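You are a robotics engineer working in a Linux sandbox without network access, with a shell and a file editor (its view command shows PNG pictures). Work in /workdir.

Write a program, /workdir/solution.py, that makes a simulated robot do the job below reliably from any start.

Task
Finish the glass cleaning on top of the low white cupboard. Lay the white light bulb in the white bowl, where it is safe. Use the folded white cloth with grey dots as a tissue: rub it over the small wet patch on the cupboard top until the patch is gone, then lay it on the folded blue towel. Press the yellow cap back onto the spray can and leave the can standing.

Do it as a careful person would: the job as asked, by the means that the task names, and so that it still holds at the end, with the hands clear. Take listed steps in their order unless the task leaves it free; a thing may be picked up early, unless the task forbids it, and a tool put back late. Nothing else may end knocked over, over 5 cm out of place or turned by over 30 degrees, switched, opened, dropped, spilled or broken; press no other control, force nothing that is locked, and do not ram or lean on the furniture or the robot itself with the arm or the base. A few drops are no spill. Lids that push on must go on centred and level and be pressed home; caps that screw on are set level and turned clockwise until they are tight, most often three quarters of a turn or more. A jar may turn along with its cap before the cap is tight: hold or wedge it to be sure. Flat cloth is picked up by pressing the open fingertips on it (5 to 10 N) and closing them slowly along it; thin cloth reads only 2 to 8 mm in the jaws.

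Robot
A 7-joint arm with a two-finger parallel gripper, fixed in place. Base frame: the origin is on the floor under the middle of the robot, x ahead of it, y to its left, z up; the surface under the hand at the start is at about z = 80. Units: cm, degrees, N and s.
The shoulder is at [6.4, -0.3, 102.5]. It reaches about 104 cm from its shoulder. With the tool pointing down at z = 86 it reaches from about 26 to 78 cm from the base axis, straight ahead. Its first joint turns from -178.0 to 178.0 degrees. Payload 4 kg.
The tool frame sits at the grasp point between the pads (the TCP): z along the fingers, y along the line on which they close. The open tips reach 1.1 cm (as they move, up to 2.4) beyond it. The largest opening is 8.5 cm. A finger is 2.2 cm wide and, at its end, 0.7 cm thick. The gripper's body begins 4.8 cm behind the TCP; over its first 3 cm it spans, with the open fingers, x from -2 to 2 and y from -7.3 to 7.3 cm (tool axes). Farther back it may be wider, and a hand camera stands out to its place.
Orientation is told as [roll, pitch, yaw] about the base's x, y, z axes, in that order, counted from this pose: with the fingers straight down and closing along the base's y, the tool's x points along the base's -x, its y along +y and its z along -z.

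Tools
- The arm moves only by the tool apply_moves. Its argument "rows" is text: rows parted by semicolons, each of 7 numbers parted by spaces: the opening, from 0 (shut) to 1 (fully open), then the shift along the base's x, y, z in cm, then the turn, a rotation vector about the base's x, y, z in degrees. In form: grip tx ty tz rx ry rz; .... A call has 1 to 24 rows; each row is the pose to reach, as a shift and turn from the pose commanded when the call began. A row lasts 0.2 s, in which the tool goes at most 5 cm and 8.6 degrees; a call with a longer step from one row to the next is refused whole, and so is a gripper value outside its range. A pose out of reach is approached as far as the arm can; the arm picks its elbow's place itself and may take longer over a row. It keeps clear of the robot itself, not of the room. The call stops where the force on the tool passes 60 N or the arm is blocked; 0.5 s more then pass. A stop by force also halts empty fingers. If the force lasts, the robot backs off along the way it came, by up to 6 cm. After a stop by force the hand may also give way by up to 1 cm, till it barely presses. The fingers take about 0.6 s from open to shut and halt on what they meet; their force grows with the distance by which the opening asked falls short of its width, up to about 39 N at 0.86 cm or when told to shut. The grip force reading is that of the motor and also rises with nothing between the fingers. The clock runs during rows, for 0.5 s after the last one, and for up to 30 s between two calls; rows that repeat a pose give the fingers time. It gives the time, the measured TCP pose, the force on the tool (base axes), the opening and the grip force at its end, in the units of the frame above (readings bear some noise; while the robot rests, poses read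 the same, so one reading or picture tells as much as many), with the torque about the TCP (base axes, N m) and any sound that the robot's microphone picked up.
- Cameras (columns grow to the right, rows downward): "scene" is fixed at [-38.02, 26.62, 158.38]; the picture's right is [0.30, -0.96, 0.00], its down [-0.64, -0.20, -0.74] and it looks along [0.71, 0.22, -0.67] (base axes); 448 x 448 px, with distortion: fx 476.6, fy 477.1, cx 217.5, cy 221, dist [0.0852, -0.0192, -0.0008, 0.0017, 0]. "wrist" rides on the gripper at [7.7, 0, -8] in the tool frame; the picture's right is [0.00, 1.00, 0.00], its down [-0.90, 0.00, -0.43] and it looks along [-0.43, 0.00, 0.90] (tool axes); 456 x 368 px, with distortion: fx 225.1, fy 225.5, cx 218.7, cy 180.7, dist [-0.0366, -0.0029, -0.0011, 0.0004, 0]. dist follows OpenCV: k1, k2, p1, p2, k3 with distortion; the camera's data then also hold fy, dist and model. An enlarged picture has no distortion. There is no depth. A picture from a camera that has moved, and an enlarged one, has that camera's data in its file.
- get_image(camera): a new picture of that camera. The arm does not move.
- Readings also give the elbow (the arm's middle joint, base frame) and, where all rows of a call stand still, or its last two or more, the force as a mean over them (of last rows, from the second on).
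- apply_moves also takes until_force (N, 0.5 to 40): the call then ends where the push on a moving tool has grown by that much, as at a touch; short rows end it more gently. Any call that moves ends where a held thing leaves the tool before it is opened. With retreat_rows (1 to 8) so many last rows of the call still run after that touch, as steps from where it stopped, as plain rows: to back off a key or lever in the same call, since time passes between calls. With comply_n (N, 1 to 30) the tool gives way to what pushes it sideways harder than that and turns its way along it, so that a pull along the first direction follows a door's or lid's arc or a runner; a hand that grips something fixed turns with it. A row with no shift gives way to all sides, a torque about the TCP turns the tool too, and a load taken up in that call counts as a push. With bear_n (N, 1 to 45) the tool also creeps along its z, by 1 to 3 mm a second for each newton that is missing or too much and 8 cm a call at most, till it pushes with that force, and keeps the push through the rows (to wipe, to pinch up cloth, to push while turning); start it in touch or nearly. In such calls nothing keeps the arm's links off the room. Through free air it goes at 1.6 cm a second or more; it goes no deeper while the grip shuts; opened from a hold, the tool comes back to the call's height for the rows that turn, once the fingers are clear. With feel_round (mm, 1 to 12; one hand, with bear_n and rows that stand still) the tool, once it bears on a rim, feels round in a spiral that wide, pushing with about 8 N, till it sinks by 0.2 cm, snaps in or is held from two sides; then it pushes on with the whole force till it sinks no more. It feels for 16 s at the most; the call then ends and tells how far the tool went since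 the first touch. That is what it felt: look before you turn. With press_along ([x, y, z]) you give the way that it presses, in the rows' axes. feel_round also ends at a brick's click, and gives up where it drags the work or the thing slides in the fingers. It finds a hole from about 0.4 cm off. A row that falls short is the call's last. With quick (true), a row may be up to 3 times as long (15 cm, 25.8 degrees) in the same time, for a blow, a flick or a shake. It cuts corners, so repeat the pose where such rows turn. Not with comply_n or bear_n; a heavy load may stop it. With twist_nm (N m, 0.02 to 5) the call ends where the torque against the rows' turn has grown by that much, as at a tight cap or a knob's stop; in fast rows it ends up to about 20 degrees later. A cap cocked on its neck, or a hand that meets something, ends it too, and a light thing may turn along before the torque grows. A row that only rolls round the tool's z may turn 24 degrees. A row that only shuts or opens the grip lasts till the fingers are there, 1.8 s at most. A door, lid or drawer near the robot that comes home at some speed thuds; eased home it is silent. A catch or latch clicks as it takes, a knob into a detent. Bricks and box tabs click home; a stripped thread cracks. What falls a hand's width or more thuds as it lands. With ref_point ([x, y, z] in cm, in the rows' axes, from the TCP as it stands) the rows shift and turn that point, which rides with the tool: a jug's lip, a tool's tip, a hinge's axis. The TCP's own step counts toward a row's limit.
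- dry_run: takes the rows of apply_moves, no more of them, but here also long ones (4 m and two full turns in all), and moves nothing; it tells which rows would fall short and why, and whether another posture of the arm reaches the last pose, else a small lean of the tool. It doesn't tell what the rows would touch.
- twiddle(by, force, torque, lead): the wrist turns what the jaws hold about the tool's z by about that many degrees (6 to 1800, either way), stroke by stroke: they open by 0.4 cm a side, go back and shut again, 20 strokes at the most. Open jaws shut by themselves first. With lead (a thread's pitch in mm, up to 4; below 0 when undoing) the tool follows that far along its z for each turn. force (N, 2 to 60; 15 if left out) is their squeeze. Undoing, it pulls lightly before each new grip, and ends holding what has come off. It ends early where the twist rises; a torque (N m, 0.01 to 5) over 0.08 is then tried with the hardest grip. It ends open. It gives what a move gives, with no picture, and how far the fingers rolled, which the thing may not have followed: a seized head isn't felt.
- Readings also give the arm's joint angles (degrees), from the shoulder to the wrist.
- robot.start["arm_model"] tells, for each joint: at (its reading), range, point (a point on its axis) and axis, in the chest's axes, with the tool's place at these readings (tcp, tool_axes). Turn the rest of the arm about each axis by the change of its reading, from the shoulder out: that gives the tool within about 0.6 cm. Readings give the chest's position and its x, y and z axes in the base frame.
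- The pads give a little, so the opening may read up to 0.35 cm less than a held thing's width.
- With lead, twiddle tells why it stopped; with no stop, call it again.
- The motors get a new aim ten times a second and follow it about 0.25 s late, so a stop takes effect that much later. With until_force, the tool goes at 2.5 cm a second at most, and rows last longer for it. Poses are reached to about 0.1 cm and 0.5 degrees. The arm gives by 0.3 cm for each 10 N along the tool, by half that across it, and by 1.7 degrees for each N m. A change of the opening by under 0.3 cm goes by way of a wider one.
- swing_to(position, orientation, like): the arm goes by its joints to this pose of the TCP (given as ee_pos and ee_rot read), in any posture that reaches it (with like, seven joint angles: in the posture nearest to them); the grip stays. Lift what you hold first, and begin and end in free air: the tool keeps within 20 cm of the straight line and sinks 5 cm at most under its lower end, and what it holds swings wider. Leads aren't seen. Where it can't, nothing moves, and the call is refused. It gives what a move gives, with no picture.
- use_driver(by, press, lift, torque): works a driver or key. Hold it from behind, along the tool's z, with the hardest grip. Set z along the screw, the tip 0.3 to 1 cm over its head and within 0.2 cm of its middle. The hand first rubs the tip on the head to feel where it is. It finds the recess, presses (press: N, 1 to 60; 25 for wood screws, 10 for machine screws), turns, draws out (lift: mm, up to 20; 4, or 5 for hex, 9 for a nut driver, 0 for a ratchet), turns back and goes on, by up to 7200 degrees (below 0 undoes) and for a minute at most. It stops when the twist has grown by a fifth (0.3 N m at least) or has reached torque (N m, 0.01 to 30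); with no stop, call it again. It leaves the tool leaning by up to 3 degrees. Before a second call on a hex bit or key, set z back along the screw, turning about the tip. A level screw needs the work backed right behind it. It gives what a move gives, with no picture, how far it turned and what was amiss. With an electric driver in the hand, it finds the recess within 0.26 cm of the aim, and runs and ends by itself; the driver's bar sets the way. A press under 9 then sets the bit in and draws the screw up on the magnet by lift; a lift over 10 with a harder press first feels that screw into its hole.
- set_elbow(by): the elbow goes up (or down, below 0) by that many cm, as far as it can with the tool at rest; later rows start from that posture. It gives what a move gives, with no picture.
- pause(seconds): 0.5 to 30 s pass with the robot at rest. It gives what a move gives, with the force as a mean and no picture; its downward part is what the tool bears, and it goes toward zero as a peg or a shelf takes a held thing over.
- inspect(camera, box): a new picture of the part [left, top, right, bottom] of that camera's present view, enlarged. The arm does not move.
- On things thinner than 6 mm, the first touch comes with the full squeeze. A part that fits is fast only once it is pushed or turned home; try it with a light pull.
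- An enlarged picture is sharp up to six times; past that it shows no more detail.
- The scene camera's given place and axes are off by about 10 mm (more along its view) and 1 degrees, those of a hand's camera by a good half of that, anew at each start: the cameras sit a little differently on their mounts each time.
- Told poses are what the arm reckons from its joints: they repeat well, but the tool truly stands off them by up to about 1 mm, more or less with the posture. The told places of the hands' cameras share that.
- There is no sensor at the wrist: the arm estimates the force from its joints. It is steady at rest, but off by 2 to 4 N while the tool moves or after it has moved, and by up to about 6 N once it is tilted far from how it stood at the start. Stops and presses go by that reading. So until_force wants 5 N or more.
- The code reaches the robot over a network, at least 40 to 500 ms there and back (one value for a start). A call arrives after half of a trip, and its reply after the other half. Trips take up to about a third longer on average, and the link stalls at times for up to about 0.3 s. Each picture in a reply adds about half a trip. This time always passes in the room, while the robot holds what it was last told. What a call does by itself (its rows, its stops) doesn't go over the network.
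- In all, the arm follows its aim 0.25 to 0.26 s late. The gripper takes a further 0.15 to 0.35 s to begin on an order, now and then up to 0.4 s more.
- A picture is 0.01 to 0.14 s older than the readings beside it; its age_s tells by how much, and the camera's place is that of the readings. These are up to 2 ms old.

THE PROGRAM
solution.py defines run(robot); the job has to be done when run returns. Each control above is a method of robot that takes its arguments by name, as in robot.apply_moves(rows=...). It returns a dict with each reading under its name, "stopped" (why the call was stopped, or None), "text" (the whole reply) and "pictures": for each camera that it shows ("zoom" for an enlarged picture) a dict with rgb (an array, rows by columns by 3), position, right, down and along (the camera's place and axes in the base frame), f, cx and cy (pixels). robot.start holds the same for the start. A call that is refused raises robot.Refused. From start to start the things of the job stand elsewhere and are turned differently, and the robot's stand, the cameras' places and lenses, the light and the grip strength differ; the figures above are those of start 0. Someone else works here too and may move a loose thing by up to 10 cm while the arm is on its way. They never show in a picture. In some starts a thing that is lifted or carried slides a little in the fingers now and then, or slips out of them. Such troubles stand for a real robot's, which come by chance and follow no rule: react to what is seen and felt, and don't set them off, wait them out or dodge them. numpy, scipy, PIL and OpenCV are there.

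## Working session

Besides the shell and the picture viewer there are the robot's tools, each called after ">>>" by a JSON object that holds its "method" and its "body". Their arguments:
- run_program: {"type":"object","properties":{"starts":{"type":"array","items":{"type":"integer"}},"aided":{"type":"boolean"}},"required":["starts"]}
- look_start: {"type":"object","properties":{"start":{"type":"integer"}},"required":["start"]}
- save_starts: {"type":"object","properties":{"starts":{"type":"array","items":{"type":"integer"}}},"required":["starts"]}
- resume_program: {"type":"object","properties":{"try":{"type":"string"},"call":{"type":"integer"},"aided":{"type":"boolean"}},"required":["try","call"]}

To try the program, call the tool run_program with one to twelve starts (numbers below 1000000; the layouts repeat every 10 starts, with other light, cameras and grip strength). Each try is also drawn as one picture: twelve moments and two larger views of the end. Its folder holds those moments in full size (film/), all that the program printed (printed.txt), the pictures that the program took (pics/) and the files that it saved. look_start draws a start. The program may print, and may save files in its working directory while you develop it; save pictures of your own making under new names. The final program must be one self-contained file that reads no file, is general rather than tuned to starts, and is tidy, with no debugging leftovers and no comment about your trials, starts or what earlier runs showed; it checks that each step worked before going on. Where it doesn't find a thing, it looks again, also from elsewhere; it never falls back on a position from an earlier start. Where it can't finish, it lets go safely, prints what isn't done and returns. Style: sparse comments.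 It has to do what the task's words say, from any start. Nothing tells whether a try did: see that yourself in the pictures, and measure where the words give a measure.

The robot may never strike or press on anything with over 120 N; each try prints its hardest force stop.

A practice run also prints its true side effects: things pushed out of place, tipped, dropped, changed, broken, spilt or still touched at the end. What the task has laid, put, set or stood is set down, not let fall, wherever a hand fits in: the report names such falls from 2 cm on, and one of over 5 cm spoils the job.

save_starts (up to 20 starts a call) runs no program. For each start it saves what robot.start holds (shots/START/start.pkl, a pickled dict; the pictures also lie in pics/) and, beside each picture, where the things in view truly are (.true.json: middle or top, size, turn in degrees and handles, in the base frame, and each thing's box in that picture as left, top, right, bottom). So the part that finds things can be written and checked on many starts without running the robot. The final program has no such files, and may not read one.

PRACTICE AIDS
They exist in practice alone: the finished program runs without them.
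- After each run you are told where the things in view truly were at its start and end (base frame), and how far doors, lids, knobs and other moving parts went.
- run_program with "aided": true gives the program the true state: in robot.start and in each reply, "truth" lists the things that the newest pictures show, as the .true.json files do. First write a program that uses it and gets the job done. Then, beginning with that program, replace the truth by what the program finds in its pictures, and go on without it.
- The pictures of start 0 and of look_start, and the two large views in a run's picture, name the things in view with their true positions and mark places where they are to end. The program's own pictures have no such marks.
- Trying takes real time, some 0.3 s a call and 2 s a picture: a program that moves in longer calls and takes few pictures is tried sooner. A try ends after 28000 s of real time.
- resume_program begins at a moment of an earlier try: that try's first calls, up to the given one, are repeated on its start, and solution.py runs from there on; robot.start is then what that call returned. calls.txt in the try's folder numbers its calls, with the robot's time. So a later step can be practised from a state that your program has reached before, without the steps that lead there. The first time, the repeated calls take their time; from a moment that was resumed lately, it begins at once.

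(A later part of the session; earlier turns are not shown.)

```bash
cd /workdir && sed -n 1,420p dev/p4_job.py
```

```text
class Job:
    def __init__(self, robot):
        self.robot = robot
        self.arm = Arm(robot)
        self.world = World(robot.start)
        self.things = self.world.things
        self.mount = np.zeros(6)
        self.held, self.way_back = None, []
        self.finders = {finder.name: finder for finder in FINDERS}
        self.missed = set()
        self.wiped = self.snapped = False

    # Moving

    def travel(self, at, rot, step=4.0):
        arm, loaded = self.arm, self.arm.load is not None
        shape = hand_points(max(arm.width, arm.opening * OPEN))
        if loaded:
            shape, step = np.concatenate([shape, arm.load]), 2.5
        for _ in range(3):
            ways = (self.world.route(arm.pose, (at, rot), shape, (self.held,), loaded, room) for room in (2.5, 1.8, 1.0))
            way = next(filter(None, ways), None)
            stopped = way and arm.follow(way[1:], step)
            if arm.reaches(at, rot):
                return
            if stopped:
                raise Failure(stopped)
            if loaded:
                arm.raise_elbow()
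            else:
                self.look_out(self.world.outward(at))
        raise Failure("the arm does not get there")

    def swing(self, at, rot, wrist):
        """Goes by the joints, high above the things, to or near a pose, elbow up and with about these wrist angles."""
        arm, shoulder = self.arm, self.world.shoulder
        if arm.at[2] < HIGH:
            arm.line(at_height(arm.at, HIGH))
        for aside, lift, swivel in itertools.product((0.0, -12.0, -25.0), (0.0, 5.0), (0.0, -25.0)):
            goal = shoulder + turn(UP, aside) @ (at - shoulder) + lift * UP, turn(UP, aside) @ rot
            toward = float(self.world.outward(goal[0] - self.world.hand * goal[1][:, 2]))
            with suppress(self.robot.Refused):
                return arm.swing(*goal, [toward + swivel / 2, 10.0, swivel, 100.0, *wrist])
        raise Failure("the arm cannot swing there")

    def look_out(self, toward):
        """Unwinds the arm, with the wrist camera looking down from high up."""
        rot = leaning(toward, 26.0)
        camera = at_height(self.world.shoulder + 51.0 * heading(toward), TOP_Z + 47.0)
        self.swing(camera - rot @ CAMERA_AT, rot, WRIST_DOWN)

    def choose(self, cost, at, rot, shape, room, skip=(), moves=((0.0 * UP, 0.0, 0.0),)):
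        """The cheapest pose that is clear and in reach after each move: a shift, a turn and a loss of tilt."""
        shifts, turns, tips = (np.array(part, float) for part in zip(*moves))
        at, rot = at[:, None] + shifts, turn(UP, turns) @ rot[:, None] @ turn([0.0, -1.0, 0.0], tips)
        fine = self.world.spare(at, rot).min(1) > 0.6
        for k in np.flatnonzero(fine)[np.argsort(cost[fine], kind="stable")]:
            if self.world.clearance(at[k], rot[k], shape, skip).min() >= room:
                return k
        raise Failure("found no pose that is clear and within reach")

    def pose_above(self, target, height, side=0.0):
        """Has the wrist camera over a point, with the point well clear of the fingers in its picture."""
        back, tilt, swing, extra = grid([4, 8, 12, 17, 23, 30], [20, 28, 36, 44, 52], [0, -20, 20, -40, 40], [0, 4, 9])
        toward = self.world.outward(target) + swing + side
        rot = leaning(toward, tilt)
        at = target + (height + extra)[:, None] * UP - back[:, None] * heading(toward) - rot @ CAMERA_AT
        above_centre = np.degrees(np.arctan2(back, height + extra)) - (tilt - 25.6)
        cost = back + extra + 0.15 * np.abs(swing) + 0.5 * np.abs(above_centre - 10.0)
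        k = self.choose(cost, at, rot, hand_points(OPEN), 3.0)
        return at[k], rot[k]

    def go_above(self, target, height, side=0.0):
        self.arm.opening = 1.0
        if self.arm.wound_up():
            self.look_out(self.world.outward(target))
        self.travel(*self.pose_above(target, height, side))

    def close_in(self, at, rot):
        for _ in range(2):
            self.arm.line(at, rot, 0.5, until_force=8.0)
            if self.arm.reaches(at, rot, 0.4):
                return
        if not self.arm.reaches(at, rot, 0.8):
            raise Failure("the hand met something")

    def lower(self, at, rot):
        """Goes down gently till the held thing touches, or a little past the place where it should."""
        for _ in range(3):
            self.arm.line(at - 1.2 * UP, rot, 0.3, until_force=5.0)
            if self.arm.at[2] < at[2] + 1.5:
                return
        raise Failure(f"something is in the way of the {self.held}")

    def hold(self, name, widths, load, way_back):
        if not widths[0] < self.arm.width < widths[1]:
            self.missed.add(name)
            raise Failure(f"missed the {name}")
        self.held, self.arm.load, self.way_back = name, load, way_back

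    def let_go(self, width, rows=1):
        self.held = None
        self.arm.grip(width, rows)

    def recover(self):
        """Puts back what the hand holds and takes the open hand away."""
        arm = self.arm
        try:
            if arm.load is not None:
                self.travel(*self.way_back[0])
                arm.follow(self.way_back[1:], 0.5, until_force=6.0)
        except Failure:
            if arm.load is not None:
                self.let_down()
        if arm.load is None:
            self.things.pop(self.held, None)
        self.let_go(max(arm.width + 1.4, arm.opening * OPEN))
        if arm.at[2] < TOP_Z + CAN_HEIGHT + 6.0:
            arm.line(arm.at - 5.0 * arm.rot[:, 2] + 2.0 * UP, step=0.5, until_force=12.0)

    def let_down(self):
        self.arm.load = None
        self.arm.line(at_height(self.arm.at, TOP_Z + 2.0), step=0.5, until_force=5.0)

    # Looking

    def view(self):
        view = View(self.robot.get_image(camera="wrist")["pictures"]["wrist"], self.arm)
        view.remount(self.mount)
        return view

    def scan(self, views, wanted=None, anywhere=False):
        """Notes where the views show the things, nearest to the camera first; tells whether the wanted one is seen."""
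        arm, found = self.arm, False
        for view in views:
            view.hide_fingers()
            if arm.load is not None:
                view.hide(arm.at + arm.load @ arm.rot.T)
        for name, finder in self.finders.items():
            last = self.things.get(name)
            if name == self.held:
                continue
            expected = last and any(view.shows(last.at) for view in views)
            if name == wanted:
                found = self.spot(views, finder, [None if anywhere else 14.0])
            elif anywhere and (expected or not last):
                self.spot(views, finder, [1.5, 14.0, None])
            elif expected and name not in ("bulb", "patch"):
                self.spot(views, finder, [1.5, 14.0])
            if name in self.things and name != "patch":
                for view in views:
                    view.hide(hull(name, self.things[name]), filled=name != "bowl")
        return found

    def spot(self, views, finder, ranges):
        """Searches ever wider (None: all over) round a thing's last place; in that place less evidence will do."""
        last = self.things.get(finder.name)
        for within in ranges if last else [None]:
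            fits = [locate(view, self.world, finder, within and last, within) for view in views]
            thing, quality = max(fits, key=lambda fit: fit[1])
            if quality > finder.least - 0.12 * bool(last and norm(thing.at - last.at) < 1.5):
                if finder.name == "cap" and last:
                    thing.axis = last.axis
                    if abs(last.axis[2]) < 0.5:
                        thing = locate_lying_cap(views, thing.at, bearing(last.axis) + np.array([0.0, 90.0]))[0]
                self.things[finder.name] = thing
                return True
        return False

    def look(self, name):
        return self.scan([self.view()], name)

    def survey_views(self, side=0.0):
        spots = self.world.top.place(np.array([22.0, 17.0, 30.0]), np.array([22.0, 52.0, 66.0]))
        views = []
        for spot in spots[::1 if norm(spots[0] - self.arm.at) < norm(spots[-1] - self.arm.at) else -1]:
            self.go_above(spot, 42.0, side)
            views.append(self.view())
        return views

    def find_top(self):
        """Finds the cupboard top, the camera's seat on the hand and the things."""
        world, scene = self.world, self.robot.start["pictures"]["scene"]
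        ahead = world.outward(scene["position"] + scene["along"] * (TOP_Z - scene["position"][2]) / scene["along"][2])
        views, middles = [], []
        for side in (-5.0, -35.0, -20.0, 10.0, -55.0, 25.0):
            self.look_out(min(ahead, 80.0) + side)
            views.append(self.view())
            views[-1].hide_fingers()
            top, quality = find_top(views, world.shoulder)
            middles.append(top.place(TOP_DEPTH / 2, TOP_LENGTH / 2))
            if len(views) > 1 and norm(middles[-1] - middles[-2]) < 3.0 and quality > 0.35:
                break
        else:
            raise Failure("cannot find the cupboard top")
        world.top = top
        views += self.survey_views()
        self.mount = find_mount(views)
        for view in views:
            view.remount(self.mount)
            view.hide_fingers()
        world.top = find_top(views, world.shoulder)[0]
        self.scan(views, anywhere=True)
        for side in (-30.0, 30.0):
            if len(self.things) < len(FINDERS):
                self.survey(side=side)

    def survey(self, wanted=None, side=0.0):
        self.scan(self.survey_views(side), wanted, anywhere=True)

    def find(self, name, height=28.0):
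        """Looks at a thing from above where it was last seen, then from elsewhere."""
        for side in (0.0, -35.0, 35.0):
            if side or name not in self.things:
                self.survey(name, side / 2)
            if name in self.things:
                self.go_above(self.things[name].at, height, side)
                if self.look(name):
                    return self.things[name]
        raise Failure(f"cannot find the {name}")

    def approach(self, name, plan):
        """Goes to the stand-off pose of a plan until the thing is seen to be where the plan had it."""
        def unmoved():
            return norm(self.things[name].at - before.at) < 0.6 and self.things[name].axis @ before.axis > 0.95

        hidden = False
        for _ in range(5):
            before = self.things[name]
            at, rot, back, width = plan()
            if abs(self.arm.width - width) > 0.3:
                self.arm.grip(width)
            self.travel(at + back, rot)
            if not (self.look(name) or hidden):
                self.find(name, 22.0)
                hidden = unmoved()
            elif unmoved():
                return at + self.things[name].at - before.at, rot, back
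        raise Failure(f"the {name} is not where it was seen")

    def bring(self, name, stand_off, sighted):
        """Carries the held thing toward another till that is seen in its place, or has been found there twice over."""
        for _ in range(4):
            before = self.things[name]
            self.travel(*stand_off())
            if not sighted() and name not in self.missed:
                self.missed.add(name)
                break
            if norm(self.things[name].at - before.at) < 1.5:
                return
        raise Failure(f"the {name} is not where it was seen")

    def rests_on(self, name, other, within):
        return (name in self.things and other in self.things
                and norm(flat(self.things[name].at - self.things[other].at)) < within)

    # The bulb

    def plan_bulb_grip(self):
        """Across the globe. In a tight spot the hand opens less, stops short or comes in off centre."""
        bulb, world = self.things["bulb"], self.world
        swing, tilt, spin = grid([0, -15, 15, -30, 30, -50, 50, -75, 75], np.arange(0, 61, 5), np.arange(-120, 121, 10))
        rot = leaning(world.outward(bulb.at) + swing, tilt, spin)
        skew = np.degrees(np.arcsin(np.abs(rot[:, :, 1] @ bulb.axis)))
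        cost = 0.02 * skew + 0.05 * np.maximum(skew - 24.0, 0) + 0.0005 * tilt ** 2 + 0.003 * np.abs(spin)
        keep = (skew < 36.0) & (world.spare(bulb.at, rot) > 0.8)
        rot, cost, best = rot[keep], cost[keep], (-np.inf, None)
        for short, (width, aside) in itertools.product((0.2, 0.6), ((OPEN, 0), (7.4, 0), (7.2, -0.35), (7.2, 0.35), (6.6, 0))):
            flaw = 0.5 * short + 0.4 * (OPEN - width) + abs(aside)
            if best[0] > 2.6 - flaw:
                continue
            at = bulb.at + rot @ [0.0, aside, -short]
            gaps = world.gaps(at, rot, np.concatenate([hand_points(width), hand_points(2 * GLOBE)]), ("bulb",))
            under = gaps.pop("top")
            room = np.min(list(gaps.values()), 0)
            score = np.minimum(room, 2.0) + 3.0 * np.minimum(room - 0.6, 0) + 1.5 * np.minimum(under, 0.7) - cost - flaw
            score[(room < 0.0) | (under < 0.15)] = -np.inf
            for k in np.argsort(-score)[:25]:
                if score[k] <= best[0]:
                    break
                back = -10.0 * rot[k, :, 2]
                way = at[k] + np.array([0.3, 0.6, 1.0])[:, None] * back
                clear = world.clearance(way, rot[[k] * 3], hand_points(width), ("bulb",))
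                if (clear > [0.5, 1.0, 1.5]).all() and world.spare(way, rot[k]).min() > 0.6:
                    best = score[k], (at[k], rot[k], back, width)
        if best[1] is None:
            raise Failure("found no way to grip the bulb")
        return best[1]

    def plan_bulb_rest(self, centre, axis):
        """A pose that rests the held bulb in the bowl; its centre and axis are given in the tool frame."""
        bowl, world = self.things["bowl"], self.world
        swing, tilt, spin = grid(np.arange(-90, 91, 15), np.arange(0, 49, 8), np.arange(-120, 121, 15))
        rot = leaning(world.outward(bowl.at) + swing, tilt, spin)
        slope = np.degrees(np.arcsin((rot @ axis)[:, 2]))
        keep = np.abs(slope - 5.0) < 40.0
        rot, slope = rot[keep], slope[keep]
        at = bowl.at + 1.7 * unit(flat(rot @ axis)) - rot @ centre
        body = at[:, None] + revolved(centre, axis, BULB, 12) @ np.swapaxes(rot, 1, 2) - bowl.at
        at[:, 2] += (np.interp(norm(body[..., :2]), BOWL[:, 1], BOWL[:, 0]) - body[..., 2]).max(1)
        room = world.clearance(at, rot, hand_points(7.2), ("bulb",))
        turning = angle_between(rot, self.arm.rot)
        cost = 0.002 * (slope - 5.0) ** 2 + 0.004 * turning - np.minimum(room, 1.6)
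        k = self.choose(cost, at, rot, hand_points(7.2), 0.3, ("bulb",), lifts(0, 5, 10))
        return at[k], rot[k]

    def bulb_stowed(self):
        return self.rests_on("bulb", "bowl", 6.0)

    def stow_bulb(self):
        arm = self.arm
        if "bowl" in self.missed or "bowl" not in self.things:
            self.find("bowl")
        self.find("bulb", 22.0)
        if self.bulb_stowed():
            return
        at, rot, back = self.approach("bulb", self.plan_bulb_grip)
        arm.line(at + 0.4 * back, rot)
        self.close_in(at, rot)
        arm.grip(2 * GLOBE - 0.9, 3)
        centre, axis = (self.things["bulb"].at - arm.at) @ arm.rot * [1, 0, 1], self.things["bulb"].axis @ arm.rot
        lifted = arm.at + 1.5 * UP + 0.1 * back, rot
        self.hold("bulb", (5.3, 6.7), revolved(centre, axis, BULB), [lifted, arm.pose])
        arm.line(*lifted, 0.7)

        def above_bowl():
            at, rot = self.plan_bulb_rest(centre, axis)
            return at + 9.0 * UP, rot

        self.bring("bowl", above_bowl, lambda: self.look("bowl"))
        at, rot = self.plan_bulb_rest(centre, axis)
        arm.follow([(at + 9.0 * UP, rot), (at + 3.5 * UP, rot)])
        self.lower(at, rot)
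        self.let_go(7.2, 2)
        self.things["bulb"] = Thing(arm.at + arm.rot @ centre, arm.rot @ axis)
        arm.line(arm.at + 9.0 * UP)
        self.find("bulb", 22.0)

    # The cloth

    def cloth_room(self, centres, yaws, half=CLOTH_HALF):
        """How far the cloth, lying at each of these places, stays from the other things."""
        outline = rectangle([half] * 2, 7)[0] + 1.0 * UP
        return self.world.clearance(at_height(centres, TOP_Z), turn(UP, yaws), outline, ("cloth", "top", "handles"))

    def press_cloth(self, spot, strokes, step, spin=0.0):
        """Bears on the cloth with both fingertips in line with the first stroke, and makes the strokes."""
        arm, width = self.arm, 5.6
        side, tilt, flip = grid([-90, 90, -60, 60, -120, 120, 0, 180], [0, 12, 24, 36], [0, 180])
        rot = leaning(bearing(strokes[0]) + side - spin / 2, tilt, flip)
        lift = CLOTH_THICK + finger_reach(width) * np.cos(np.radians(tilt)) + 1.1 * np.sin(np.radians(tilt))
        at = at_height(spot, TOP_Z) + lift[:, None] * UP
        cost = tilt + np.abs(np.abs(side) - 90) + 0.05 * angle_between(rot, arm.rot)
        moves = lifts(5, 0) + [(stroke, spin, 0.0) for stroke in strokes]
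        k = self.choose(cost, at, rot, hand_points(width), 1.2, ("cloth",), moves)
        at, rot = at[k], rot[k]
        arm.opening = width / OPEN
        self.travel(at + 5.0 * UP, rot)
        arm.line(at + 0.4 * UP, rot, 1.0, until_force=12.0)
        pressing = dict(bear_n=9.0, press_along=[0, 0, -1])
        arm.stay(6, **pressing)
        arm.send(*trace([(arm.at + shift, turn(UP, by) @ rot) for shift, by, _ in moves[1:]], step, 4.0), **pressing)
        arm.line(arm.at + 4.0 * UP)

    def drag_cloth(self, goal, spin=0.0):
        """One drag toward a place, round what is in the way. The cloth lags behind the fingers."""
        cloth, top = self.things["cloth"], self.world.top
        now = bearing(cloth.axis)
        start, end = (cloth.at, turn(UP, now)), (at_height(goal, cloth.at[2]), turn(UP, now + spin))
        best = None
        for via in [None, *top.place(*grid(np.arange(6.0, 31.0, 3.0), np.arange(38.0, 73.0, 4.0)), cloth.at[2])]:
            way = [start, end] if via is None else [start, (via, start[1]), end]
            at, rot = trace(way, 2.0, 10.0)
            cost = norm(np.diff([pose[0] for pose in way], axis=0)).sum() + 3.0 * len(way)
            cost += 10.0 * np.maximum(1.2 - self.cloth_room(at, bearing(rot[:, :, 0])), 0).sum()
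            if (best is None or cost < best[0]) and (via is None or norm(via - cloth.at) > 4.0):
                best = cost, way
        target, spin = best[1][1][0], spin * (len(best[1]) == 2)
        length, along = min(norm(target - cloth.at), 18.0), unit(target - cloth.at)
        stroke = min(1.2 * length + 0.3, max(top.run_out(cloth.at, along, CLOTH_DROOP + 0.3), length))
        behind = max(0.1 * stroke, stroke + 5.0 - top.run_out(cloth.at, along, 0.0))
        free = min(top.run_out(cloth.at, -along, 0.0) - 4.5, self.cloth_room(cloth.at[None], [now], 0.0)[0] - 3.4)
        self.press_cloth(cloth.at - max(min(behind, free, 3.5), -5.5) * along, [stroke * along], 0.5, 1.3 * spin)
        self.things["cloth"] = Thing(cloth.at + length * along, heading(now + spin))

    def slide_cloth(self, goal, tolerance):
        for _ in range(6):
            cloth = self.find("cloth")
            if norm(flat(goal - cloth.at)) < tolerance:
                return cloth
            self.drag_cloth(goal)
        raise Failure("the cloth does not follow")

    def uncover(self, spot):
        aside = self.world.top.place(*grid(np.arange(7.0, 30.0, 2.0), np.arange(20.0, 72.0, 2.0)))
        aside = aside[norm(flat(aside - spot)) > 18.0]
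        room = self.cloth_room(aside, np.full(len(aside), bearing(self.things["cloth"].axis)))
        cost = norm(aside - spot) + 0.5 * norm(aside - self.edge_spot()[0]) - 5.0 * np.minimum(room, 2.5)
        self.slide_cloth(aside[np.argmin(cost)], 3.0)

    def rub(self, spot):
        """Rubs the cloth to and fro over a spot, where and how it has the most room."""
        top, yaw = self.world.top, bearing(self.things["cloth"].axis)
        u, v, way = grid(np.arange(-4, 5), np.arange(-4, 5), top.angle + np.array([90, 60, 120, 30, 150, 0]))
        centres, along = spot + np.outer(u, top.axes[0]) + np.outer(v, top.axes[1]), 4.0 * heading(way)
        room = np.min([self.cloth_room(centres + side * along, np.full(len(u), yaw)) for side in (-1, 1)], 0)
        room = np.min([room, top.margin(centres + along) - 4.0, top.margin(centres - along) - 4.0], 0)
        k = np.argmin(np.hypot(u, v) - 3.0 * np.minimum(room, 2.5))
        cloth = self.slide_cloth(centres[k], 2.0)
        self.press_cloth((cloth.at + spot) / 2, [along[k], -along[k]] * 4 + [0.0 * UP], 0.9)

    def still_wet(self, patch):
        """A spot of the patch that is still wet, or None."""
        for side in (0.0, 35.0, -35.0):
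            self.go_above(patch.at, 28.0, side)
            view = self.view()
            self.scan([view])
            spot, tint = wettest(view, patch)
```

```bash
cd /workdir && sed -n 420,720p dev/p4_job.py; cat dev/p5_run.py; cat dev/spy.py; cat dev/x_shift.py
```

```text
            spot, tint = wettest(view, patch)
            if np.isfinite(tint):
                return spot if tint > 0.02 else None
        raise Failure("the patch is out of sight")

    def wipe(self):
        if "patch" not in self.things:
            self.uncover(self.find("cloth").at)
            self.find("patch")
        elif "cloth" not in self.things:
            self.find("cloth")
        spot = patch = self.things["patch"]
        for _ in range(3):
            self.rub(spot.at)
            self.uncover(patch.at)
            spot = self.still_wet(patch)
            if spot is None:
                self.wiped = True
                return

    def edge_spot(self):
        """Where and how the cloth has a corner standing out over the front edge."""
        top = self.world.top
        return top.place(4.6, 67.0), top.angle + 65.0

    def plan_cloth_grip(self, cloth):
        """A nearly level grip along the front edge on the corner that stands out; None if there is none."""
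        top, world = self.world.top, self.world
        centre = top.local(cloth.at)
        u, v, swing, tilt = grid(np.arange(-3.6, -1.9, 0.4), centre[1] + np.arange(-9.0, 3.0, 0.75),
                                 [75, 82, 89], [64, 70, 76])
        at, rot = top.place(u, v, TOP_Z + 1.3), leaning(top.angle + swing, tilt, 90.0)
        pad = at[:, None] + grid([-1.1, 1.1], [0.0], [-0.6, 2.2]).T @ np.swapaxes(rot, 1, 2) - cloth.at
        inside = CLOTH_HALF - np.abs(pad @ np.array([cloth.axis, np.cross(UP, cloth.axis)]).T).max((1, 2))
        sweep = np.concatenate([hand_points(CLOTH_GAP), hand_points(2.0)])
        palm = sweep[sweep[:, 2] < -4.0]
        fine = (inside > 0.3) & (world.gaps(at, rot, palm)["cloth"] > 0.5)
        at, rot, cost = at[fine], rot[fine], (-np.minimum(inside, 1.6) - 0.02 * tilt)[fine]
        cost -= 1.5 * np.minimum(world.gaps(at, rot, sweep)["top"], 1.0) + 0.2 * np.minimum(world.spare(at, rot), 3.0)
        inward = top.axes[0]
        moves = [(10.0 * UP - 5.0 * inward, 24.0, 0.0), (-7.5 * inward, 15.0, 0.0), *lifts(0)]
        with suppress(Failure):
            k = self.choose(cost, at, rot, sweep, 0.6, ("cloth",), moves)
            return [(at[k] + shift, turn(UP, by) @ rot[k]) for shift, by, _ in moves]

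    def present_cloth(self):
        """Slides the cloth till a corner stands out over the front edge, another one after a miss; returns the grip."""
        top, (goal, yaw) = self.world.top, self.edge_spot()
        for _ in range(10):
            cloth, missed = self.find("cloth"), "cloth" in self.missed
            self.missed.discard("cloth")
            if missed or top.margin(cloth.at) < CLOTH_DROOP:
                self.drag_cloth(top.place(11.0, 63.0), 55.0 * missed)
                continue
            grip = top.margin(cloth.at) < 8.0 and self.plan_cloth_grip(cloth)
            if grip:
                return grip
            self.drag_cloth(goal, askew(yaw - bearing(cloth.axis)))
        raise Failure("the cloth does not come to the edge")

    def take_cloth(self):
        """Grips the cloth at the front edge and lifts it; returns how it lay from the hand."""
        grip = self.present_cloth()
        arm, top, cloth = self.arm, self.world.top, self.things["cloth"]
        arm.opening = CLOTH_GAP / OPEN
        self.swing(at_height(grip[0][0], HIGH), grip[0][1], WRIST_LEVEL)
        arm.follow(grip[:2])
        self.close_in(*grip[2])
        arm.grip(0.0, 3)
        spread = flat(cloth.at - arm.at)
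        inward = unit(spread)
        hanging = grid([-2, 4, 10], [-9, -4, 0, 4, 9], [0, -7, -CLOTH_HANG]).T
        rise = [(arm.at + shift, arm.rot) for shift in (5.0 * UP + inward, (CLOTH_HANG + 2.0) * UP + 7.0 * top.axes[0])]
        self.hold("cloth", (1.2, 4.5), hanging @ np.array([inward, np.cross(UP, inward), UP]) @ arm.rot,
                  [(rise[1][0] + 6.0 * top.axes[0], arm.rot), (arm.at + 2.5 * UP + 6.0 * top.axes[0], arm.rot)])
        arm.follow(rise, 1.5)
        return spread

    def plan_drape(self, gripped, spread):
        """The last pose of laying the cloth on the towel, and the way in which the cloth lies from the hand."""
        towel = self.things["towel"]
        swing = np.arange(-90.0, 91.0, 10.0)
        rot, ahead = turn(UP, swing) @ gripped, turn(UP, swing) @ spread
        at = at_height(towel.at, TOP_Z + TOWEL_HEIGHT + 3.5) - ahead
        cost = -np.abs(unit(ahead) @ towel.axis) - 0.1 * np.minimum(self.world.spare(at, rot), 4.0)
        k = self.choose(cost, at, rot, hand_points(3.6), 1.0, ("cloth", "towel"), lifts(0, DRAPE))
        return at[k], rot[k], unit(ahead[k])

    def cloth_laid(self):
        if not self.rests_on("cloth", "towel", 9.0):
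            return False
        cloth, towel = self.things["cloth"], self.things["towel"]
        return abs((cloth.at - towel.at) @ np.cross(UP, towel.axis)) < 6.5

    def lay_cloth(self):
        arm = self.arm
        if "cloth" not in self.things:
            self.finders["cloth"] = CRUMPLED_CLOTH
            self.find("cloth")
        if self.cloth_laid():
            return
        self.find("towel", 32.0)
        spread, gripped = self.take_cloth(), arm.rot

        def above_towel():
            at, rot, ahead = self.plan_drape(gripped, spread)
            return at + DRAPE * UP + 7.0 * ahead, rot

        def sighted():
            view = self.view()
            view.hide_fingers()
            towel, quality = locate(view, self.world, TOWEL_CORNER, self.things["towel"])
            if quality > TOWEL_CORNER.least and norm(towel.at - self.things["towel"].at) > 3.0:
                self.things["towel"] = towel
            return quality > TOWEL_CORNER.least

        self.bring("towel", above_towel, sighted)
        at, rot, ahead = self.plan_drape(gripped, spread)
        arm.follow([(at + 8.0 * UP + 6.5 * ahead, rot), (at + 1.0 * UP, rot)], 1.0)
        self.lower(at, rot)
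        arm.line(arm.at + 0.8 * UP)
        self.let_go(3.6)
        self.things["cloth"] = Thing(self.things["towel"].at + TOWEL_HEIGHT * UP, ahead)
        away = arm.at - 7.0 * unit(ahead + flat(rot[:, 2])) + UP
        arm.follow([(away, rot), (away + 6.0 * UP, rot)])
        self.find("cloth")

    # The cap

    def plan_cap_grip(self):
        """The fingers close on a level line, and lean as far as the arm needs to reach the top of the can."""
        cap, world = self.things["cap"], self.world
        if cap.axis[2] > 0.5:
            tilts = [tilt for tilt in range(12, 49, 6) if self.can_seat(leaning(0.0, tilt))]
            swing, tilt = grid(np.arange(-120, 121, 10), tilts or [30.0])
            rot, cost = leaning(world.outward(cap.at) + swing, tilt), 0.01 * np.abs(swing) + 0.04 * np.abs(tilt - 30.0)
        else:
            toward, tilt = grid(fallen_bearings(cap, 90), np.arange(-35, 56, 5))
            rot = leaning(toward, tilt)
            cost = 0.04 * np.abs(tilt) + 0.01 * angle(heading(toward), heading(world.outward(cap.at)))
        for width, lift, room in ((OPEN, 0.3, 1.0), (7.2, 0.3, 0.7), (6.8, 1.0, 0.2), (6.3, 1.5, 0.0)):
            at, shape = np.tile(cap.at + lift * UP, (len(rot), 1)), hand_points(width)
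            roomy = np.minimum(world.clearance(at, rot, shape, ("cap", "top")), 2.5)
            with suppress(Failure):
                k = self.choose(cost - roomy, at, rot, shape, room, ("cap", "top"), lifts(0, 4, 10))
                return at[k], rot[k], 6.0 * UP - 5.0 * rot[k, :, 2], width
        raise Failure("found no way to grip the cap")

    def grip_cap(self, plan):
        """Lifts the cap; returns its centre and axis in the tool frame."""
        arm = self.arm
        at, rot, back = self.approach("cap", plan)
        arm.line(at + 0.3 * back, rot)
        self.close_in(at, rot)
        arm.grip(2 * CAP_RADIUS - 1.3, 2)
        centre, axis = (self.things["cap"].at - arm.at) @ arm.rot * [1, 0, 1], self.things["cap"].axis @ arm.rot
        lifted = arm.at + 4.0 * UP, arm.rot
        self.hold("cap", (4.9, 6.0), revolved(centre, axis, CAP), [lifted, arm.pose])
        arm.line(*lifted, 1.0)
        return centre, axis

    def put_cap_down(self, spot, rots, centre, axis):
        """Sets the held cap on the top, in the nearest of these turns of the hand."""
        arm = self.arm
        at = at_height(spot, TOP_Z + CAP_HEIGHT / 2) - rots @ centre
        k = self.choose(angle_between(rots, arm.rot), at, rots, hand_points(7.2), 0.3, ("cap", "top"), lifts(0, 4))
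        self.travel(at[k] + 4.0 * UP, rots[k])
        self.lower(at[k], rots[k])
        self.let_go(7.2, 2)
        self.things["cap"] = Thing(at[k] + rots[k] @ centre, rots[k] @ axis)
        arm.line(arm.at + 4.0 * UP - 5.0 * arm.rot[:, 2], step=1.0)

    def tipping_place(self, spots, bearings, *rooms):
        """Where, along which bearing and from which tilt on the hand can lean over by a right angle."""
        k, toward, tilt = grid(range(len(spots)), bearings, [45, 55, 65])
        at, rot = spots[k.astype(int)], leaning(toward, tilt)
        cost = 0.1 * norm(at - self.things["cap"].at) + 0.05 * tilt
        for by in (0, 90):
            cost -= np.minimum(self.world.spare(at, leaning(toward, tilt - by)), 5.0)
        moves = [(lift * UP, 0.0, by) for lift, by in ((0, 0), (8, 0), (4, 30), (4, 60), (8, 90), (0, 90))]
        for room in rooms:
            with suppress(Failure):
                k = self.choose(cost, at, rot, hand_points(OPEN), room, ("cap", "top"), moves)
                return at[k], toward[k], tilt[k]
        raise Failure("found no room to turn the cap")

    def tip_cap(self):
        """Turns the fallen cap by a right angle toward upright."""
        def plan():
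            cap = self.things["cap"]
            at, toward, tilt = self.tipping_place(cap.at[None] + 0.2 * UP, fallen_bearings(cap, 180), 1.0)
            ends[:] = sorted(leaning(toward, [tilt, tilt - 90.0]), key=lambda rot: rot[:, 2] @ cap.axis)
            return at, ends[0], 5.0 * UP - 5.0 * ends[0][:, 2], OPEN

        ends = []
        centre, axis = self.grip_cap(plan)
        self.put_cap_down(self.things["cap"].at, ends[1][None], centre, axis)

    def shift_cap(self):
        """Takes the fallen cap to where it can be tipped."""
        spots = self.world.top.place(*grid(np.arange(10, 31, 3), np.arange(34, 71, 4)), TOP_Z + CAP_HEIGHT / 2)
        spot, toward, _ = self.tipping_place(spots, np.arange(0, 360, 15), 3.5, 2.5, 1.7)
        turns = toward - fallen_bearings(self.things["cap"], 180)
        centre, axis = self.grip_cap(self.plan_cap_grip)
        swing, tip = grid(turns, np.arange(-55, 56, 5))
        rots = turn(UP, swing) @ self.arm.rot @ turn([0.0, 1.0, 0.0], tip)
        self.put_cap_down(spot, rots[(tip == 0) | (abs(axis[1]) > 0.9)], centre, axis)

    def stand_cap(self):
        """Finds the cap, and stands it up if it has fallen over."""
        for _ in range(7):
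            seen = self.find("cap", 22.0)
            cap = self.things["cap"] = cap_posture(self.view(), seen)
            if cap.axis[2] > 0.5:
                return
            try:
                self.tipping_place(cap.at[None], fallen_bearings(cap, 180), 1.5)
            except Failure:
                self.shift_cap()
            else:
                self.tip_cap()
        raise Failure("the cap does not stand upright")

    def can_seat(self, gripped):
        with suppress(Failure):
            return self.plan_cap_seat(gripped, np.zeros(3))

    def plan_cap_seat(self, gripped, centre):
        """The pose that has the cap on the can, for a cap at this place in the tool, level as it was gripped."""
        can = self.things["can"]
        swing = np.array([0.0, -15, 15, -30, 30, -50, 50])
        rot = turn(UP, self.world.outward(can.at) + swing - bearing(gripped[:, 0])) @ gripped
        at = at_height(can.at, TOP_Z + CAN_SEAT + CAP_HEIGHT / 2) - rot @ centre
        k = self.choose(np.abs(swing), at, rot, hand_points(7.5), 0.7, ("cap", "can"), lifts(0, 5))
        return at[k], rot[k]

    def cap_fitted(self):
        return self.snapped and self.rests_on("cap", "can", 1.5)

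    def fit_cap(self):
        arm = self.arm
        if "can" in self.missed or "can" not in self.things:
            self.find("can", 36.0)
        self.stand_cap()
        centre, gripped = self.grip_cap(self.plan_cap_grip)[0], arm.rot

        def before_can():
            at, rot = self.plan_cap_seat(gripped, centre)
            return at + 5.0 * UP - 7.0 * unit(flat(rot[:, 0])), rot

        def sighted():
            view = self.view()
            seen, quality = locate_held_cap(view, arm.at + arm.rot @ centre)
            if quality > 0.5:
                centre[:] = (seen - arm.at) @ arm.rot
            return self.spot([view], VALVE, [14.0]) or self.scan([view], "can")

        self.bring("can", before_can, sighted)
        at, rot = self.plan_cap_seat(gripped, centre)
        arm.follow([(at + 4.5 * UP, rot)])
        arm.line(at + 3.0 * UP, rot, 1.0)
        arm.heard = ""
        arm.line(at - 1.0 * UP, rot, 0.3, until_force=6.0)
        arm.line(arm.at - 2.5 * UP, step=0.15, until_force=15.0)
        self.snapped = "snap" in arm.heard
        if not self.snapped:
            arm.line(at + 4.5 * UP, rot, 1.0)
            raise Failure("the cap did not snap on")
        self.let_go(7.5)
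        self.things["cap"] = Thing(arm.at + arm.rot @ centre)
        arm.line(arm.at + 4.0 * UP - 6.0 * arm.rot[:, 2])
        self.look("cap")

    # The whole

    def attempt(self, step, done, tries=6):
        for _ in range(tries):
            if done():
                return
            try:
                step()
            except (Failure, self.robot.Refused) as trouble:
                print(f"{step.__name__}: {trouble}")
                self.recover()

    def run(self):
        steps = [(self.stow_bulb, self.bulb_stowed, "the bulb is not in the bowl"),
                 (self.wipe, lambda: self.wiped, "the patch is not wiped away"),
                 (self.lay_cloth, self.cloth_laid, "the cloth is not on the towel"),
                 (self.fit_cap, self.cap_fitted, "the cap is not on the can")]
        self.attempt(self.find_top, lambda: self.things)
        for _ in range(2 if self.things else 0):
            for step, done, _ in steps:
                self.attempt(step, done)
            with suppress(Failure):
                self.survey()
            if all(done() for _, done, _ in steps):
                break
        print("; ".join(f"NOT DONE: {what}" for _, done, what in steps if not done()) or "done")


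def run(robot):
    Job(robot).run()


import pickle, time, traceback, os
NAMES = {'light bulb':'bulb','serving bowl':'bowl','folded cleaning cloth':'cloth','folded hand towel':'towel','furniture polish can':'can','lid':'cap'}
class Spy:
    def __init__(s, robot):
        s.r=robot; s.start=robot.start; s.Refused=robot.Refused; s.log=[]; s.calls=[]; s.tr={}; s.last=robot.start; s.tag=''; s.n=0; s.job=None; s.note(robot.start)
    def note(s, r):
        for t in r.get('truth') or []:
            if t['name'] in NAMES:
                n=NAMES[t['name']]; o=s.tr.get(n)
                if o and norm(np.array(o['centre'])-t['centre'])>0.6 and norm(np.array(o['centre'])-s.last['ee_pos'])>13 and norm(np.array(t['centre'])-s.last['ee_pos'])>13:
                    print('  MOVED',n,o['centre'],o['yaw'],'->',t['centre'],t['yaw'],t['tilt'],'call',s.n,'hand',s.last['ee_pos'])
                s.tr[n]=t
    def __getattr__(s, name):
        def call(**kw):
            try: r=getattr(s.r,name)(**kw); s.n+=1
            except s.Refused as e: print('  refused after call',s.n,name,str(e)[:60],{k:np.round(v).tolist() for k,v in kw.items() if k!='rows'},np.round(s.last['joint angles'])); raise
            if 'ee_pos' in r: s.last=r
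            s.note(r)
            s.calls.append(dict(n=s.n,name=name,kw=kw,r={k:v for k,v in r.items() if k!='pictures'},tr=dict(s.tr),where=[f.name for f in traceback.extract_stack()[-9:-1]]))
            if r.get('heard') or (r['stopped'] and 'as much as was asked' not in r['stopped'] and not('left the tool' in r['stopped'] and r['gripper_width']>5.5 and r['grip_force']<6)) or any('out of reach' in k for k in r): print('  call',s.n,r.get('heard'),(r['stopped'] or '')[:60],r.get('ee_pos'),r.get('gripper_width'),[v for k,v in r.items() if 'out of reach' in k] or '')
            for pic in r['pictures'].values():
                s.log.append(dict(tag='/'.join(f.name for f in traceback.extract_stack()[-5:-2]),pic=pic,n=s.n,pos=np.array(s.last['ee_pos']),ee_rot=s.last['ee_rot'],w=s.last['gripper_width'],tr=dict(s.tr),truth=r.get('truth'),fits=[]))
            return r
        return call
    def save(s):
        j=s.job
        pickle.dump(dict(start=s.start,log=s.log,calls=s.calls,mount=j.mount,top=j.world.top and (j.world.top.corner,j.world.top.angle)),open('log.pkl','wb'))
def true_thing(n,t):
    c=np.array(t['centre'])
    if n=='bulb':
        h=heading(t['yaw']); return Thing(c+2.15*h, h*np.cos(np.radians(14))+UP*np.sin(np.radians(14)))
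    if n=='cap': return Thing(c)
    if n in('can','bowl'): return Thing(at_height(c,80))
    return Thing(at_height(c,80 if n=='towel' else c[2]-1),heading(t['yaw']))
def true_top(tr):
    A=tr['towel']['yaw']+180; b=np.array(tr['bowl']['centre'])
    return Top(b-33.2*heading(A)-15*heading(A+90),A)
SPY=[None]
_locate=locate
def locate(view,world,finder,near=None,within=14.0):
    th,q=_locate(view,world,finder,near,within); s=SPY[0]
    if s:
        for l in s.log[::-1]:
            if l['pic'] is view.picture: l['fits'].append((finder.name,finder.signs.__name__,finder.share,near is not None,th.at,th.axis,q)); break
    return th,q
class Dev(Job):
    def spot(self,views,finder,ranges):
        last=self.things.get(finder.name); ok=Job.spot(self,views,finder,ranges); s=self.robot; n=finder.name
        if ok:
            th=self.things[n]; err=norm(flat(th.at-true_thing(n,s.tr[n]).at)) if n in s.tr else 0
            jump=last is not None and norm(flat(th.at-last.at))>(5 if n=='cloth' else 2.5)
            if err>{'cloth':2.5,'towel':2}.get(n,1.2) or jump: print('  spot',n,'pic',len(s.log)-1,'err %.1f'%err,'at',self.world.top.local(th.at).round(1),'from',last and self.world.top.local(last.at).round(1))
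        return ok
    def look(self,name):
        ok=Job.look(self,name)
        if not ok: print('  not seen',name,'pic',len(self.robot.log)-1,[round(float(f[-1]),2) for f in self.robot.log[-1]['fits'] if f[0]==name])
        return ok
    def attempt(self,step,done,tries=6):
        if done(): return
        t=time.process_time(); Job.attempt(self,step,done,tries); s=self.robot
        print(step.__name__,'ok' if done() else 'FAILED','call',s.n,'pic',len(s.log),'t',s.last['clock'],'cpu %.0f'%(time.process_time()-t))
        if step.__name__=='find_top' and self.things: print('  ',{n:self.world.top.local(t.at)[:2].round(1).tolist() for n,t in self.things.items()})
    def recover(self):
        print('   call',self.robot.n,[f'{f.name}:{f.lineno}' for f in traceback.extract_tb(__import__('sys').exc_info()[2])][1:],self.arm.at,self.arm.width)
        Job.recover(self)
def run(robot):
    SPY[0]=robot=Spy(robot); robot.job=job=Dev(robot)
    try: job.run()
    finally: robot.save()

# dev only: falsifies the belief about a thing as the arm sets out for it
class Shifty(Dev):
    def shift(self,name):
        if name in self.done_shift: return
        self.done_shift.add(name); th=self.things[name]; r={'bulb':6,'cap':4,'can':4,'bowl':9.5,'towel':9,'cloth':8}[name]
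        for _ in range(200):
            at=th.at+self.rng.uniform(4,10)*heading(self.rng.uniform(0,360))
            if self.world.top.margin(at)>r and all(distance_to(n,t,at_height(at,81)[None])[0]>r+1 for n,t in self.things.items() if n not in(name,'patch')): break
        else: return
        print('  SHIFT',name,self.world.top.local(th.at).round(1),'->',self.world.top.local(at).round(1),'call',self.robot.n)
        self.things[name]=Thing(at,th.axis)
    def approach(self,name,plan): self.shift(name); return Dev.approach(self,name,plan)
    def bring(self,name,a,b): self.shift(name); return Dev.bring(self,name,a,b)
    def drag_cloth(self,*a): self.shift('cloth'); return Dev.drag_cloth(self,*a)
def run(robot):
    SPY[0]=robot=Spy(robot); robot.job=job=Shifty(robot); job.done_shift=set()
    job.rng=np.random.default_rng(int(abs(sum(robot.start['ee_pos']))*1000))
    try: job.run()
    finally: robot.save()
```

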